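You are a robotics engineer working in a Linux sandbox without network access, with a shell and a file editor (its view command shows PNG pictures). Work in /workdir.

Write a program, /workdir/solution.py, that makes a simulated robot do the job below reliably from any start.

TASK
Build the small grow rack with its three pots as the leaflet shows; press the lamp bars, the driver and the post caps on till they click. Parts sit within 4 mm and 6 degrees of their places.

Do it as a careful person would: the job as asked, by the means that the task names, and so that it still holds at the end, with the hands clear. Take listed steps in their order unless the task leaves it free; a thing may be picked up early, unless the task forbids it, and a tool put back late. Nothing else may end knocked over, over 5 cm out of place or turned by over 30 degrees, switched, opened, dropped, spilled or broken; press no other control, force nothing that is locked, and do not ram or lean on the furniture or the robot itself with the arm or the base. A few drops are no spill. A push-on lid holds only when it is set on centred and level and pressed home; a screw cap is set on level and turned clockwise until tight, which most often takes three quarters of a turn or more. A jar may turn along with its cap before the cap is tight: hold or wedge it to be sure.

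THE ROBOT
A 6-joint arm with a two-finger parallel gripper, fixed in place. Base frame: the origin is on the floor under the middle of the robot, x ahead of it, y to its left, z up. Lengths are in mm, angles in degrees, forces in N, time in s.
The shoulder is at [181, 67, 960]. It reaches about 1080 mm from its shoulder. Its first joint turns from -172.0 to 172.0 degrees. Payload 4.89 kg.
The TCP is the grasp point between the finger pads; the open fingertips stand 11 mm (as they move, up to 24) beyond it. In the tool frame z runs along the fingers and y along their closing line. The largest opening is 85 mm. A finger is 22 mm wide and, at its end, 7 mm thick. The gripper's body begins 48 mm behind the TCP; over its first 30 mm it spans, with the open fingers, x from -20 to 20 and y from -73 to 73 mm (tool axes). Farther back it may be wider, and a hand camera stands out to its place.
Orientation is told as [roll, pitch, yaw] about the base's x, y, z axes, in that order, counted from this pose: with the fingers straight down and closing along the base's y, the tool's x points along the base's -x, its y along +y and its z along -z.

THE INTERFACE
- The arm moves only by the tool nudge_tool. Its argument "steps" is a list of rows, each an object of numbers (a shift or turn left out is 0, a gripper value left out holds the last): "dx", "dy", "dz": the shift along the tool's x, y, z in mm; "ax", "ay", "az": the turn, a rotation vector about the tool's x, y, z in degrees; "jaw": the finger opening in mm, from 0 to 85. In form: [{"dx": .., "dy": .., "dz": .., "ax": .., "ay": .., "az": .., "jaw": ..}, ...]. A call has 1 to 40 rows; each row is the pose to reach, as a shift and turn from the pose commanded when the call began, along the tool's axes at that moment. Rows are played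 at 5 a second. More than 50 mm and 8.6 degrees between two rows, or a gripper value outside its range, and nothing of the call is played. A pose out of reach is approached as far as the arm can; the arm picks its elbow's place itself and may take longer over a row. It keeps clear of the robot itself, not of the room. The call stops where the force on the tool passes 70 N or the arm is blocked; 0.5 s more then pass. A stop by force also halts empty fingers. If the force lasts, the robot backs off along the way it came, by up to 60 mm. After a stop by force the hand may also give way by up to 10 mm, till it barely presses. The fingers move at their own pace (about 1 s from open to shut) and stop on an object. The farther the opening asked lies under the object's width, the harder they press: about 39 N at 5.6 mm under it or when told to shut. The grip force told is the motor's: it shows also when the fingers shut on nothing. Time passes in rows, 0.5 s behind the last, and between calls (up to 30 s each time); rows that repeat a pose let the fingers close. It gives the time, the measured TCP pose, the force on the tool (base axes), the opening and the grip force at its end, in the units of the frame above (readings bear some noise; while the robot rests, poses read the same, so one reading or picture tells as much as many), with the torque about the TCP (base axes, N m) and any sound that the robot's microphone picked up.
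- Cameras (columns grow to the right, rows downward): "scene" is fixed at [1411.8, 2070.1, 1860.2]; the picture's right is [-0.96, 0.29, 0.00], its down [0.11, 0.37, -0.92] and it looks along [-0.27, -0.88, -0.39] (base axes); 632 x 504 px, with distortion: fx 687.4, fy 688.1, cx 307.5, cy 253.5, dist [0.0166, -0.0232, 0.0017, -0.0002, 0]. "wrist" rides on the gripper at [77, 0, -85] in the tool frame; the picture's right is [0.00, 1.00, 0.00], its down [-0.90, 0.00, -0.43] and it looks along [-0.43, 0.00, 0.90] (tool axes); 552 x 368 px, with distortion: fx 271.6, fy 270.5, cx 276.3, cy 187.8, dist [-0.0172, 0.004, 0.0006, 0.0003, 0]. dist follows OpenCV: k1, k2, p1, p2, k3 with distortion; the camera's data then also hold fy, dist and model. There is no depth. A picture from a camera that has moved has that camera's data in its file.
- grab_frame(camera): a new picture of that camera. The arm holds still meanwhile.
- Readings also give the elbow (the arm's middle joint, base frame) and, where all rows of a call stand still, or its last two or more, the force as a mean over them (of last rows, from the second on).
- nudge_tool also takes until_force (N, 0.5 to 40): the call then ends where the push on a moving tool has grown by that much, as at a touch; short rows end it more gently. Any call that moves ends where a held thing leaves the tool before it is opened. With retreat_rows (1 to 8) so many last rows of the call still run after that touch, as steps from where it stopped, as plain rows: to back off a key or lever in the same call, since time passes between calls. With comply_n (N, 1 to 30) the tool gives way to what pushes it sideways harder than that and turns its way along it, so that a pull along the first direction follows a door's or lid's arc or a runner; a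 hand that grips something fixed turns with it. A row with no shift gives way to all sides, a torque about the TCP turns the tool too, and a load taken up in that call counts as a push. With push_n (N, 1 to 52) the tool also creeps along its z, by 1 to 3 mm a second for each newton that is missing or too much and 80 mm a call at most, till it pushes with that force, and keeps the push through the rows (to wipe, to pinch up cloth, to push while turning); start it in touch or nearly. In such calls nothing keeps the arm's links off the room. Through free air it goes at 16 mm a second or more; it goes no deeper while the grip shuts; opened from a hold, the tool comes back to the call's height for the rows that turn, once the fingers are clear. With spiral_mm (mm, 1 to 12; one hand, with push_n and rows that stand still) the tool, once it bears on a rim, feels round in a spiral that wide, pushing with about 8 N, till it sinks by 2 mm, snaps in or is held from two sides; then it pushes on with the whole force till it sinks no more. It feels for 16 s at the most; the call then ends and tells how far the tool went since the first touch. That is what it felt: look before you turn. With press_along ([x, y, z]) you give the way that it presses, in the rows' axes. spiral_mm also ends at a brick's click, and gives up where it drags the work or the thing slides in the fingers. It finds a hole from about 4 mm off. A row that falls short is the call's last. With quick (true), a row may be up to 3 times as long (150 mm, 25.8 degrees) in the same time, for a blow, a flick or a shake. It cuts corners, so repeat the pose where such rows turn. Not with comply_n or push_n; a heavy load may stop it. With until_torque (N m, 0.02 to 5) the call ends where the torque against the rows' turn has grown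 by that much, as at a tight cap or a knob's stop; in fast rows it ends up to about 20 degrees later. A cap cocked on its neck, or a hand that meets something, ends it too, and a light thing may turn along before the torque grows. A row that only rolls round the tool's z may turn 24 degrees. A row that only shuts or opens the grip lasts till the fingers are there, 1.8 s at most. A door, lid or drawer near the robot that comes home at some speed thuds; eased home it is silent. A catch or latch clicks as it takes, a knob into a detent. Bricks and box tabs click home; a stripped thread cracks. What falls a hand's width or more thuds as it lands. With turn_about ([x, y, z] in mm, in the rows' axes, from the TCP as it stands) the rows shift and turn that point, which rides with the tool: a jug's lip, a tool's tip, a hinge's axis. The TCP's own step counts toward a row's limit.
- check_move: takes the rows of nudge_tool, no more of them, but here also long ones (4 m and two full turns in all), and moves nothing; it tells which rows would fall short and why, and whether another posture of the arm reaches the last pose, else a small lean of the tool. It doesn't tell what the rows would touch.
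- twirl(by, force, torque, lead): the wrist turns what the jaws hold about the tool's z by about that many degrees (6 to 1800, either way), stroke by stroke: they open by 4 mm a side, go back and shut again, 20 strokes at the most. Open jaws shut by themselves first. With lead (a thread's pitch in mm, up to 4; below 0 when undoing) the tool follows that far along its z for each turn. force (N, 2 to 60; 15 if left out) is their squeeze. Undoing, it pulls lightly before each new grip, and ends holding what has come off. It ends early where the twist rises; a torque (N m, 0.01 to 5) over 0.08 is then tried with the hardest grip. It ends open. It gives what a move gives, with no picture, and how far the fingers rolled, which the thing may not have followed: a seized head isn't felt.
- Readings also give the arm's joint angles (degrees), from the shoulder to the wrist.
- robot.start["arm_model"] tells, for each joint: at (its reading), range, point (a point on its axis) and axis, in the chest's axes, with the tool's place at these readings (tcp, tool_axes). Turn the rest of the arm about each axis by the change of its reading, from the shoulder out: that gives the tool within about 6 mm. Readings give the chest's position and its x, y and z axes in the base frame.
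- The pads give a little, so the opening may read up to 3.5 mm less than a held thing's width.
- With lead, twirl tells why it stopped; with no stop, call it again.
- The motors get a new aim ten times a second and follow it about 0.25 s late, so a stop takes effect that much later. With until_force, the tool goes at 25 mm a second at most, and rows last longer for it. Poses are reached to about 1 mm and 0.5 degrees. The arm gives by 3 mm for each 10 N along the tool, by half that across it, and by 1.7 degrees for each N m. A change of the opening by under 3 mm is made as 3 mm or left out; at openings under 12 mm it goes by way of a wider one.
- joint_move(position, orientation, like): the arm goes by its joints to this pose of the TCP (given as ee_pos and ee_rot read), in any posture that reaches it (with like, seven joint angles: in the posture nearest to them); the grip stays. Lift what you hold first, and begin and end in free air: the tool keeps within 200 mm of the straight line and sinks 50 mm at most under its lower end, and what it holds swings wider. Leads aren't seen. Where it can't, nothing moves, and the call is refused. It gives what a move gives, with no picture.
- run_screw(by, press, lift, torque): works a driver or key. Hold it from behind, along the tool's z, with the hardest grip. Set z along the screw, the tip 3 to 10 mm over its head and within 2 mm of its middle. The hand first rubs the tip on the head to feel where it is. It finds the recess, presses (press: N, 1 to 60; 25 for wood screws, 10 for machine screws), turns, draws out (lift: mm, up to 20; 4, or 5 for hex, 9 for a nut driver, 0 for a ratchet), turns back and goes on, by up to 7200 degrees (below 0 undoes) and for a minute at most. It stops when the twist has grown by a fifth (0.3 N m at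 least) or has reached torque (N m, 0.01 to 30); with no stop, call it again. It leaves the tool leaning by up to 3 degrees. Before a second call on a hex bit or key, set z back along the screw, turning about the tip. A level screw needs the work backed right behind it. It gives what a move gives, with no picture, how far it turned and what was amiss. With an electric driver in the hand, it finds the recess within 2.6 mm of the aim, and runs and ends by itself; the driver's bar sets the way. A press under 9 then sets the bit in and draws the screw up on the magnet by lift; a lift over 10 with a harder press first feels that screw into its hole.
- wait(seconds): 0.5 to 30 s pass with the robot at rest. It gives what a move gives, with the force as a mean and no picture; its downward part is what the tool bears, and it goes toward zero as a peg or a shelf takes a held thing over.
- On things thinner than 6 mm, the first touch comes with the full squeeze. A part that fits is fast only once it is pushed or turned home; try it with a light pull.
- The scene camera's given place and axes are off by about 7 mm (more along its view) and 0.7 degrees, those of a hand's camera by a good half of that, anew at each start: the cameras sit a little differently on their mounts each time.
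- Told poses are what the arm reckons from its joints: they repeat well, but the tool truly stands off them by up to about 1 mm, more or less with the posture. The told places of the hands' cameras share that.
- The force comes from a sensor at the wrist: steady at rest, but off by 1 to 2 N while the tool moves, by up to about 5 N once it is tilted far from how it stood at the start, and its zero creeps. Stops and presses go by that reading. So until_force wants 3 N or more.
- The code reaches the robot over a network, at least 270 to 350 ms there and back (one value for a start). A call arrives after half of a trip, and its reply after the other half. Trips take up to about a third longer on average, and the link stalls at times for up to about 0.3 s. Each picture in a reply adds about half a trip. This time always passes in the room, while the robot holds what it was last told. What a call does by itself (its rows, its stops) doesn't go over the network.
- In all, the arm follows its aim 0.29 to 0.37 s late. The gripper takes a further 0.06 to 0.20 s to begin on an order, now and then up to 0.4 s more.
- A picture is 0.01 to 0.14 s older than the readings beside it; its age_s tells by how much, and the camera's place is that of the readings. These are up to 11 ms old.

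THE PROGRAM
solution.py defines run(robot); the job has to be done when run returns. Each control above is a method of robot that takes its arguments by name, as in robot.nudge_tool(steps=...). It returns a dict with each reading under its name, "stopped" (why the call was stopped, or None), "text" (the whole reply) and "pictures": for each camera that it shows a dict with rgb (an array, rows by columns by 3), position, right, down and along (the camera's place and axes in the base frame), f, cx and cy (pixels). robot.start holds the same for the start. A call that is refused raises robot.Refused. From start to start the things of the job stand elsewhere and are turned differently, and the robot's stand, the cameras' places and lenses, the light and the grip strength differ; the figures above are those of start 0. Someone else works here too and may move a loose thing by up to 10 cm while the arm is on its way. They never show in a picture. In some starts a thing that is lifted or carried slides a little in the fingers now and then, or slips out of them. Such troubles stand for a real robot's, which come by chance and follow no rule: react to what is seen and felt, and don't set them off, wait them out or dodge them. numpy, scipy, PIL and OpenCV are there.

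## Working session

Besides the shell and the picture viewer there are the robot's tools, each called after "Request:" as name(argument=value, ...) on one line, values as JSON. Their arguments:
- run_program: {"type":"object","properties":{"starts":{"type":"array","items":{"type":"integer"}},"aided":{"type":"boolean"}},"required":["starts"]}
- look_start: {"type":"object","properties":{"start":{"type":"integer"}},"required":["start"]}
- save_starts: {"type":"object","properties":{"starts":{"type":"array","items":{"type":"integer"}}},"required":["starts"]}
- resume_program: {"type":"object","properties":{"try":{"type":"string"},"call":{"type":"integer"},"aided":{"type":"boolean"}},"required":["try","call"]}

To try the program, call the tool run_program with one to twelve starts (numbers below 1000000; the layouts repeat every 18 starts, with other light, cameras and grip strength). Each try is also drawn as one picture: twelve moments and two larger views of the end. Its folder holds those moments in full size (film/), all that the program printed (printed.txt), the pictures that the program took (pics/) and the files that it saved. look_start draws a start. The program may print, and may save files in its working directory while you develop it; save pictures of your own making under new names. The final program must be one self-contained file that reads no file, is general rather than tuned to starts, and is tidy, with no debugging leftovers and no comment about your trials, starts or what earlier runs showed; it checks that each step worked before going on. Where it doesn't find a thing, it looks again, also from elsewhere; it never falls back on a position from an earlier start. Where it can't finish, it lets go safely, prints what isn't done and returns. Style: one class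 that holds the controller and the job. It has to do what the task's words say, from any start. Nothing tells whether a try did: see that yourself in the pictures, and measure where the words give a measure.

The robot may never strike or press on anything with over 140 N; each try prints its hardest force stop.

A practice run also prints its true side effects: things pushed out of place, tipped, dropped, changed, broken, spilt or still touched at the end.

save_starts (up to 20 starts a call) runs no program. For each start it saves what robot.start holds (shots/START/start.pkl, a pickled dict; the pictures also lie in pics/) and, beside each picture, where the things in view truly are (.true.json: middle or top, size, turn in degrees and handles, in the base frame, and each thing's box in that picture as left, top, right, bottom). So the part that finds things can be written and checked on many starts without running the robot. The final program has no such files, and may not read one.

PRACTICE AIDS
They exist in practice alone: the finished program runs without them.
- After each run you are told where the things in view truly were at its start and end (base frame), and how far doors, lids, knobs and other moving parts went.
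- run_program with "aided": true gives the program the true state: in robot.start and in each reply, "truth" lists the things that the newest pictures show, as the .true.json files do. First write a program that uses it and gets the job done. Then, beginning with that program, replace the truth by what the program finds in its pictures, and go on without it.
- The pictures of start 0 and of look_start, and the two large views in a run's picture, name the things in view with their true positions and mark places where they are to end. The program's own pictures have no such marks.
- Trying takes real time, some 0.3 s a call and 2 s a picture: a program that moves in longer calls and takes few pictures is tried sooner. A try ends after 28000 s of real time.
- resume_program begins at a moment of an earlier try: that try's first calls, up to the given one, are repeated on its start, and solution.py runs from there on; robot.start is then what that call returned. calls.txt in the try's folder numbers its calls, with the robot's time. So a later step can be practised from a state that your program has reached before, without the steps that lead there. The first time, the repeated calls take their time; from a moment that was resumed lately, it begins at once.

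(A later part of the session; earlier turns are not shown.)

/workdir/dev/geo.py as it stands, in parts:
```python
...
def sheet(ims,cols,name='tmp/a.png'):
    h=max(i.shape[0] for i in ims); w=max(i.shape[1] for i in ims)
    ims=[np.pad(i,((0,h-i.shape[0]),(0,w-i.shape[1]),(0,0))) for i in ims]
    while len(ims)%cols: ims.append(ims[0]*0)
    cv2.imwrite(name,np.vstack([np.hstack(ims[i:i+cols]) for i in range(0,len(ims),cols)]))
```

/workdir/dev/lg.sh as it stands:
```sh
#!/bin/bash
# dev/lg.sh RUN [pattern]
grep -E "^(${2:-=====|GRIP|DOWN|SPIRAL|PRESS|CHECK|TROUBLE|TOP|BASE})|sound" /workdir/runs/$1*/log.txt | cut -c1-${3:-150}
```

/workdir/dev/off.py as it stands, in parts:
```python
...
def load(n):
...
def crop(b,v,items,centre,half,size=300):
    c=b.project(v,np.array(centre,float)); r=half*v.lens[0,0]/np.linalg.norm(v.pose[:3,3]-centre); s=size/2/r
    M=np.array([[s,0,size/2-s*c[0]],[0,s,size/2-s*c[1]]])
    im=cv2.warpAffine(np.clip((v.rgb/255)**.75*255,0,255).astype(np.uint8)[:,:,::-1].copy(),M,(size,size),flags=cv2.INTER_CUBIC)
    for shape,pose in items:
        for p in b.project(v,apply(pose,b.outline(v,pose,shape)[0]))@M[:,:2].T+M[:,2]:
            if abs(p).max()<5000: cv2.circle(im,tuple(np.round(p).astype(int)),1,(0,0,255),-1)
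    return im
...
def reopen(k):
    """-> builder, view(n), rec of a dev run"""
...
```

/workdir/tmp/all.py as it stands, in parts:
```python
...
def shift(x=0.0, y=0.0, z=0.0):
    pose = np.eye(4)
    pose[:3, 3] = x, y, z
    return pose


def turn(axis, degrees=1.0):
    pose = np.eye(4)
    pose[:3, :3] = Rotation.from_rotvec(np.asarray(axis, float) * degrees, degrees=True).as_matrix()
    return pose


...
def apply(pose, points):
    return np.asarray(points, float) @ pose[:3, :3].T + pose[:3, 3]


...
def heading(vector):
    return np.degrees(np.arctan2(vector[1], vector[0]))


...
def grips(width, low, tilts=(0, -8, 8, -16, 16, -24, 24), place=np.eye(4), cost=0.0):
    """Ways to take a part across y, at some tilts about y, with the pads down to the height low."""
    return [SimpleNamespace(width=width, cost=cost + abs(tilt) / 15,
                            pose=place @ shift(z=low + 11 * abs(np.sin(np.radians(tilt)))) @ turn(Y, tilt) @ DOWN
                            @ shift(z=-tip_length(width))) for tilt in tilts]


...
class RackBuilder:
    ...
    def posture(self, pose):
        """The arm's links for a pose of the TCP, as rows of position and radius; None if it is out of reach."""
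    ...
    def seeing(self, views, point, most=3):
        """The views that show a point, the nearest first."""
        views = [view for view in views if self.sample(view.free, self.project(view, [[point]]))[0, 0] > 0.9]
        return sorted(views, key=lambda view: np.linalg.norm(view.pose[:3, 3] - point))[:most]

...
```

Request:
run_program(starts=[3])

```text
start 3: the program ran to its end; ended at 565 s after 235 calls; force stops 0; side effects: none; picture: runs/014_start3/film.png
truly, at the start (base frame, mm): drip tray middle [363.0, -557.0, 756.0], turned -36.0 degrees; kale pot middle [528.0, -507.0, 780.0], turned 86.0 degrees; shiso pot middle [309.0, -366.0, 780.0], turned 159.0 degrees; radish pot middle [452.0, -385.0, 780.0], turned -137.0 degrees; chrome post middle [746.0, 11.0, 835.0], turned -135.0 degrees; tapered collar middle [412.0, -253.0, 758.0], turned -135.0 degrees; chrome post middle [792.0, -35.0, 835.0], turned -135.0 degrees; tapered collar middle [445.0, -223.0, 758.0], turned 59.0 degrees; chrome post middle [838.0, -81.0, 835.0], turned -135.0 degrees; tapered collar middle [496.0, -338.0, 758.0], turned -135.0 degrees; chrome post middle [884.0, -127.0, 835.0], turned -135.0 degrees; tapered collar middle [385.0, -347.0, 758.0], turned 24.0 degrees; lamp frame middle [940.0, 119.0, 760.0], turned 13.0 degrees; lamp bar middle [594.0, -141.0, 763.0], turned -135.0 degrees; lamp bar middle [555.0, -103.0, 763.0], turned -135.0 degrees; clip-on driver middle [573.0, -421.0, 762.0], turned 30.0 degrees
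truly, at the end (base frame, mm): drip tray middle [363.0, -558.0, 756.0], turned -36.0 degrees; kale pot middle [528.0, -507.0, 780.0], turned 86.0 degrees; shiso pot middle [309.0, -366.0, 780.0], turned 159.0 degrees; radish pot middle [452.0, -385.0, 780.0], turned -137.0 degrees; chrome post middle [746.0, 11.0, 835.0], turned -135.0 degrees; tapered collar middle [412.0, -253.0, 758.0], turned -135.0 degrees; chrome post middle [486.0, -199.0, 756.0], turned 47.0 degrees; tapered collar middle [445.0, -223.0, 758.0], turned 59.0 degrees; chrome post middle [838.0, -81.0, 835.0], turned -135.0 degrees; tapered collar middle [496.0, -338.0, 758.0], turned -135.0 degrees; chrome post middle [884.0, -127.0, 835.0], turned -135.0 degrees; tapered collar middle [385.0, -347.0, 758.0], turned 24.0 degrees; lamp frame middle [940.0, 119.0, 760.0], turned 13.0 degrees; lamp bar middle [594.0, -141.0, 763.0], turned -135.0 degrees; lamp bar middle [555.0, -103.0, 763.0], turned -135.0 degrees; clip-on driver middle [573.0, -421.0, 762.0], turned 30.0 degrees
```

```bash
cd /workdir && dev/lg.sh 014 "DOWN|BASE" 120
```

```text
DOWN 0 0 [-0.5 1.2 0.2|0.2 -0.1 89.9] [0.85 0.29 0.8 ] [0.1, -0.1, 0.0]
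DOWN 1 0 [0.8 -0.3 0.4|-0.1 0.2 90.4] [-0.43  0.99  0.4 ] [0.16, -0.02, 0.01]
DOWN 0 0 [-0.2 -0.1 0.3|0.2 0.0 89.9] [1.13 0.   0.4 ] [0.13, -0.09, 0.01]
DOWN 2 0 [3.2 0.6 26.2|-0.5 -0.1 89.9] [1.2  0.78 0.9 ] [0.2, -0.06, 0.0]
DOWN 0 0 [-0.5 0.1 0.3|0.2 0.0 90.4] [0.49 0.5  0.3 ] [0.07, -0.02, 0.0]
DOWN 3 0 [1.3 0.1 0.5|0.3 0.0 89.9] [0.42 0.85 1.5 ] [0.27, -0.07, 0.01]
DOWN 0 0 [-0.9 0.1 0.3|0.3 0.0 89.9] [1.27 1.56 0.9 ] [0.27, 0.03, 0.01]
DOWN 4 0 [3.8 -0.8 26.4|0.0 0.2 90.3] [1.06 0.36 0.5 ] [0.14, -0.07, 0.0]
DOWN 0 0 [0.6 0.7 0.3|-0.3 -0.2 89.8] [0.56 0.99 0.5 ] [0.17, 0.0, 0.01]
DOWN 6 0 [6.2 0.1 26.3|0.0 0.2 90.3] [0.77 1.35 0.4 ] [0.16, 0.01, 0.0]
DOWN 0 0 [-0.9 0.2 0.8|0.4 -0.1 89.8] [ 1.34 -0.06  1.4 ] [0.05, -0.12, 0.0]
DOWN -1 0 [0.0 0.6 -0.6|-0.3 -0.2 90.3] [0.21 0.21 1.1 ] [0.05, -0.03, 0.0]
DOWN 0 0 [-0.3 -0.0 -0.6|0.0 0.2 89.8] [0.99 0.85 0.7 ] [0.2, -0.02, 0.0]
DOWN -2 0 [-1.1 0.7 0.2|0.0 -0.1 90.2] [1.34 1.49 0.6 ] [0.15, 0.08, 0.0]
DOWN 0 0 [-0.3 0.6 0.5|0.1 0.0 90.2] [0.71 0.29 0.1 ] [0.1, -0.05, 0.0]
DOWN -3 0 [-1.4 0.4 -0.2|-0.4 -0.2 89.7] [1.55 1.56 0.3 ] [-0.01, 0.02, -0.01]
DOWN 0 0 [0.2 0.8 -0.2|-0.2 -0.1 90.1] [ 0.42  1.13 -0.  ] [0.19, 0.02, 0.01]
DOWN -4 0 [-3.9 -0.7 25.8|0.0 0.2 90.1] [0.49 0.5  0.9 ] [0.11, 0.0, -0.01]
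DOWN 0 0 [-0.1 0.1 -0.2|0.0 0.2 90.1] [0.63 1.35 0.9 ] [0.2, 0.07, 0.0]
DOWN -6 0 [-6.1 -0.9 25.9|0.1 0.2 90.1] [0.56 0.57 0.8 ] [0.11, 0.0, 0.0]
DOWN 0 0 [0.2 1.4 -0.3|-0.2 -0.2 90.2] [1.13 0.99 0.2 ] [0.21, -0.07, 0.01]
DOWN 0 1 [0.1 0.9 -0.2|0.0 0.0 89.8] [-0.08  1.06  0.6 ] [0.11, 0.11, 0.0]
DOWN 0 0 [-0.3 0.7 0.1|0.0 0.0 90.3] [0.92 0.78 1.3 ] [0.15, -0.02, 0.0]
DOWN 0 2 [-0.3 1.0 -0.0|0.0 0.1 89.8] [-0.14  0.57  0.4 ] [0.06, 0.1, 0.01]
DOWN 0 0 [0.1 0.7 -0.0|0.0 0.0 90.3] [1.41 1.   0.2 ] [0.24, -0.06, 0.0]
DOWN 0 3 [0.1 2.6 0.2|0.0 0.0 89.8] [0.77 1.21 1.3 ] [0.19, 0.04, -0.01]
DOWN 0 0 [0.0 0.6 -0.0|0.0 0.1 90.3] [0.99 0.57 1.2 ] [0.16, -0.04, 0.0]
DOWN 0 4 [-0.1 4.0 25.9|0.0 0.0 89.8] [0.98 1.56 1.3 ] [0.25, 0.04, 0.0]
DOWN 0 0 [-0.7 0.5 -0.0|0.3 -0.3 90.3] [ 1.19  1.63 -0.  ] [0.26, 0.02, 0.01]
DOWN 0 6 [-0.3 6.7 26.2|-0.1 0.0 89.8] [0.28 1.42 0.8 ] [0.17, 0.07, 0.0]
DOWN 0 0 [-0.6 0.6 0.2|0.3 -0.3 90.3] [0.49 0.64 0.2 ] [0.1, 0.0, 0.01]
DOWN 0 -1 [0.3 -0.8 0.1|-0.2 0.0 89.8] [0.49 1.49 0.6 ] [0.11, 0.08, 0.01]
DOWN 0 0 [-0.4 0.6 0.2|0.3 -0.3 90.3] [1.48 0.93 0.7 ] [0.24, -0.06, 0.01]
DOWN 0 -2 [0.1 -1.5 0.2|-0.1 0.0 89.8] [0.77 0.78 0.1 ] [0.13, -0.06, 0.0]
DOWN 0 0 [-0.6 0.5 0.1|0.2 -0.2 90.1] [1.62 1.07 0.3 ] [0.26, -0.07, 0.01]
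DOWN 0 -3 [0.3 -2.4 0.2|-0.1 0.1 90.1] [0.42 0.85 0.2 ] [0.15, -0.07, 0.01]
DOWN 0 0 [-0.7 1.0 26.1|0.2 -0.2 90.1] [ 0.92  0.36 -0.1 ] [0.13, -0.06, 0.02]
DOWN 0 -4 [0.2 -3.9 0.1|-0.1 0.1 90.1] [0.91 1.35 1.3 ] [0.26, -0.02, 0.0]
DOWN 0 0 [-0.3 0.6 26.0|0.1 0.0 89.8] [1.27 1.42 0.7 ] [0.28, 0.0, 0.0]
DOWN 0 -6 [-0.2 -5.3 2.8|0.1 -0.2 89.8] [ 2.18  2.2  -1.6 ] [0.17, -0.23, 0.0]
DOWN 0 0 [-0.5 0.2 26.1|0.1 0.0 90.3] [ 0.84  1.14 -0.  ] [0.2, 0.03, 0.01]
DOWN 0 0 [-0.4 0.2 26.0|0.1 0.0 90.3] [ 0.42  0.14 -0.  ] [0.08, -0.02, 0.01]
BASE [-0.5 0.7 0.0|0.0 -0.0 -0.1] 0.81
```

```bash
cd /workdir && grep -B1 "^GRIP post" runs/013*/log.txt | grep pic | head -4; python3 - <<'EOF'
exec(open('dev/off.py').read())
b,view,R=reopen('013')
ns=[n for n in sorted(R['views']) if R['views'][n][5] and R['views'][n][5][0]=='post'][:4]
ims=[]
for n in (ns[0],ns[2],ns[3]):
    v=view(n); im=np.clip(v.rgb,0,255).astype(np.uint8)[60:368,196:356,::-1]
    ims.append(cv2.resize(im,None,fx=2,fy=2,interpolation=cv2.INTER_CUBIC))
cv2.imwrite('tmp/a.png',np.hstack(ims))
EOF
```

```text
  #175 pic
  #177 pic
  #199 pic
  #201 pic
```

View /workdir/tmp/a.png

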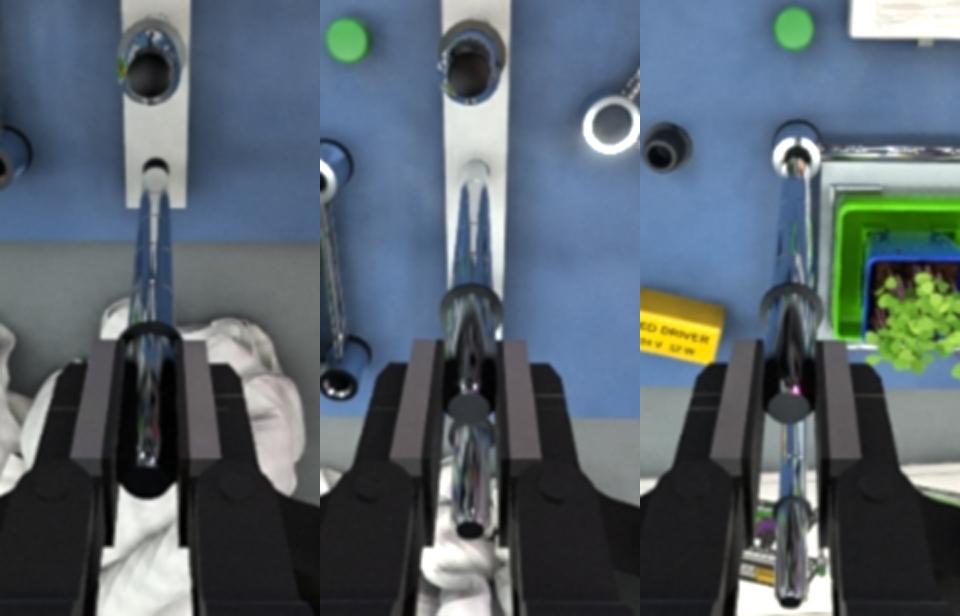

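```bash
cd /workdir
python3 - <<'EOF'
exec(open('dev/off.py').read())
ims=[]
for n in (2,5,6):
    b,vs,tr=load(n)
    for t in tr:
        if t.name=='bar' and t.tilt>45:
            print(n,t.c.round(),t.yaw,t.tilt,t.z)
            for v in b.seeing(vs,t.c,2): ims.append(crop(b,v,[],t.c+[60,0,0],70,300))
for n in (0,4,9,10,11):
    b,vs,tr=load(n); t=[t for t in tr if t.name=='frame'][0]
    foot=apply(b.world,b.links.foot); print(n,'frame',t.c.round(),round(t.yaw),'foot',foot.round(),'dist',np.linalg.norm((t.c-foot)[:2]).round(),'radial',round(heading(t.c-foot)))
    P=shift(t.c[0],t.c[1],t.z[0])@turn(Z,t.yaw)
    for nm,place,w,low in (('plate',np.eye(4),37,5),('seat',turn(Z,90),66,20),('rail',shift(y=62),3.4,3)):
        ok=[tl for tl in range(-48,49,4) for k in (0,180) for g in grips(w,low,(tl,),place) if all(b.posture(q) is not None for q in (P@turn(Z,k)@g.pose,shift(z=40)@P@turn(Z,k)@g.pose,P@turn(Z,k)@g.pose@shift(z=-60)))]
        print('   ',nm,min(map(abs,ok)) if ok else None)
geo.sheet(ims,3)
EOF
```

```text
2 [ -33. -256.    2.] -175.0 90 [-8. 12.]
5 [  86. -255.    2.] -179.0 90 [-8. 12.]
6 [ -69. -247.    2.] -1.0 90 [-8. 12.]
0 frame [-407.  -30.   12.] -154 foot [ 278. -758.  212.] dist 1000.0 radial 133
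    plate None
    seat 24
    rail 24
4 frame [-436.  -62.   12.] -91 foot [ 229. -757.  212.] dist 962.0 radial 134
    plate 20
    seat 20
    rail 4
9 frame [-397.  -89.   12.] -111 foot [ 278. -758.  212.] dist 950.0 radial 135
    plate 24
    seat 12
    rail 0
10 frame [-406.  -21.   12.] -18 foot [ 278. -707.  212.] dist 969.0 radial 135
    plate 16
    seat 36
    rail 8
11 frame [-425.  -48.   12.] 17 foot [ 277. -758.  212.] dist 999.0 radial 135
    plate None
    seat 24
    rail 16
```

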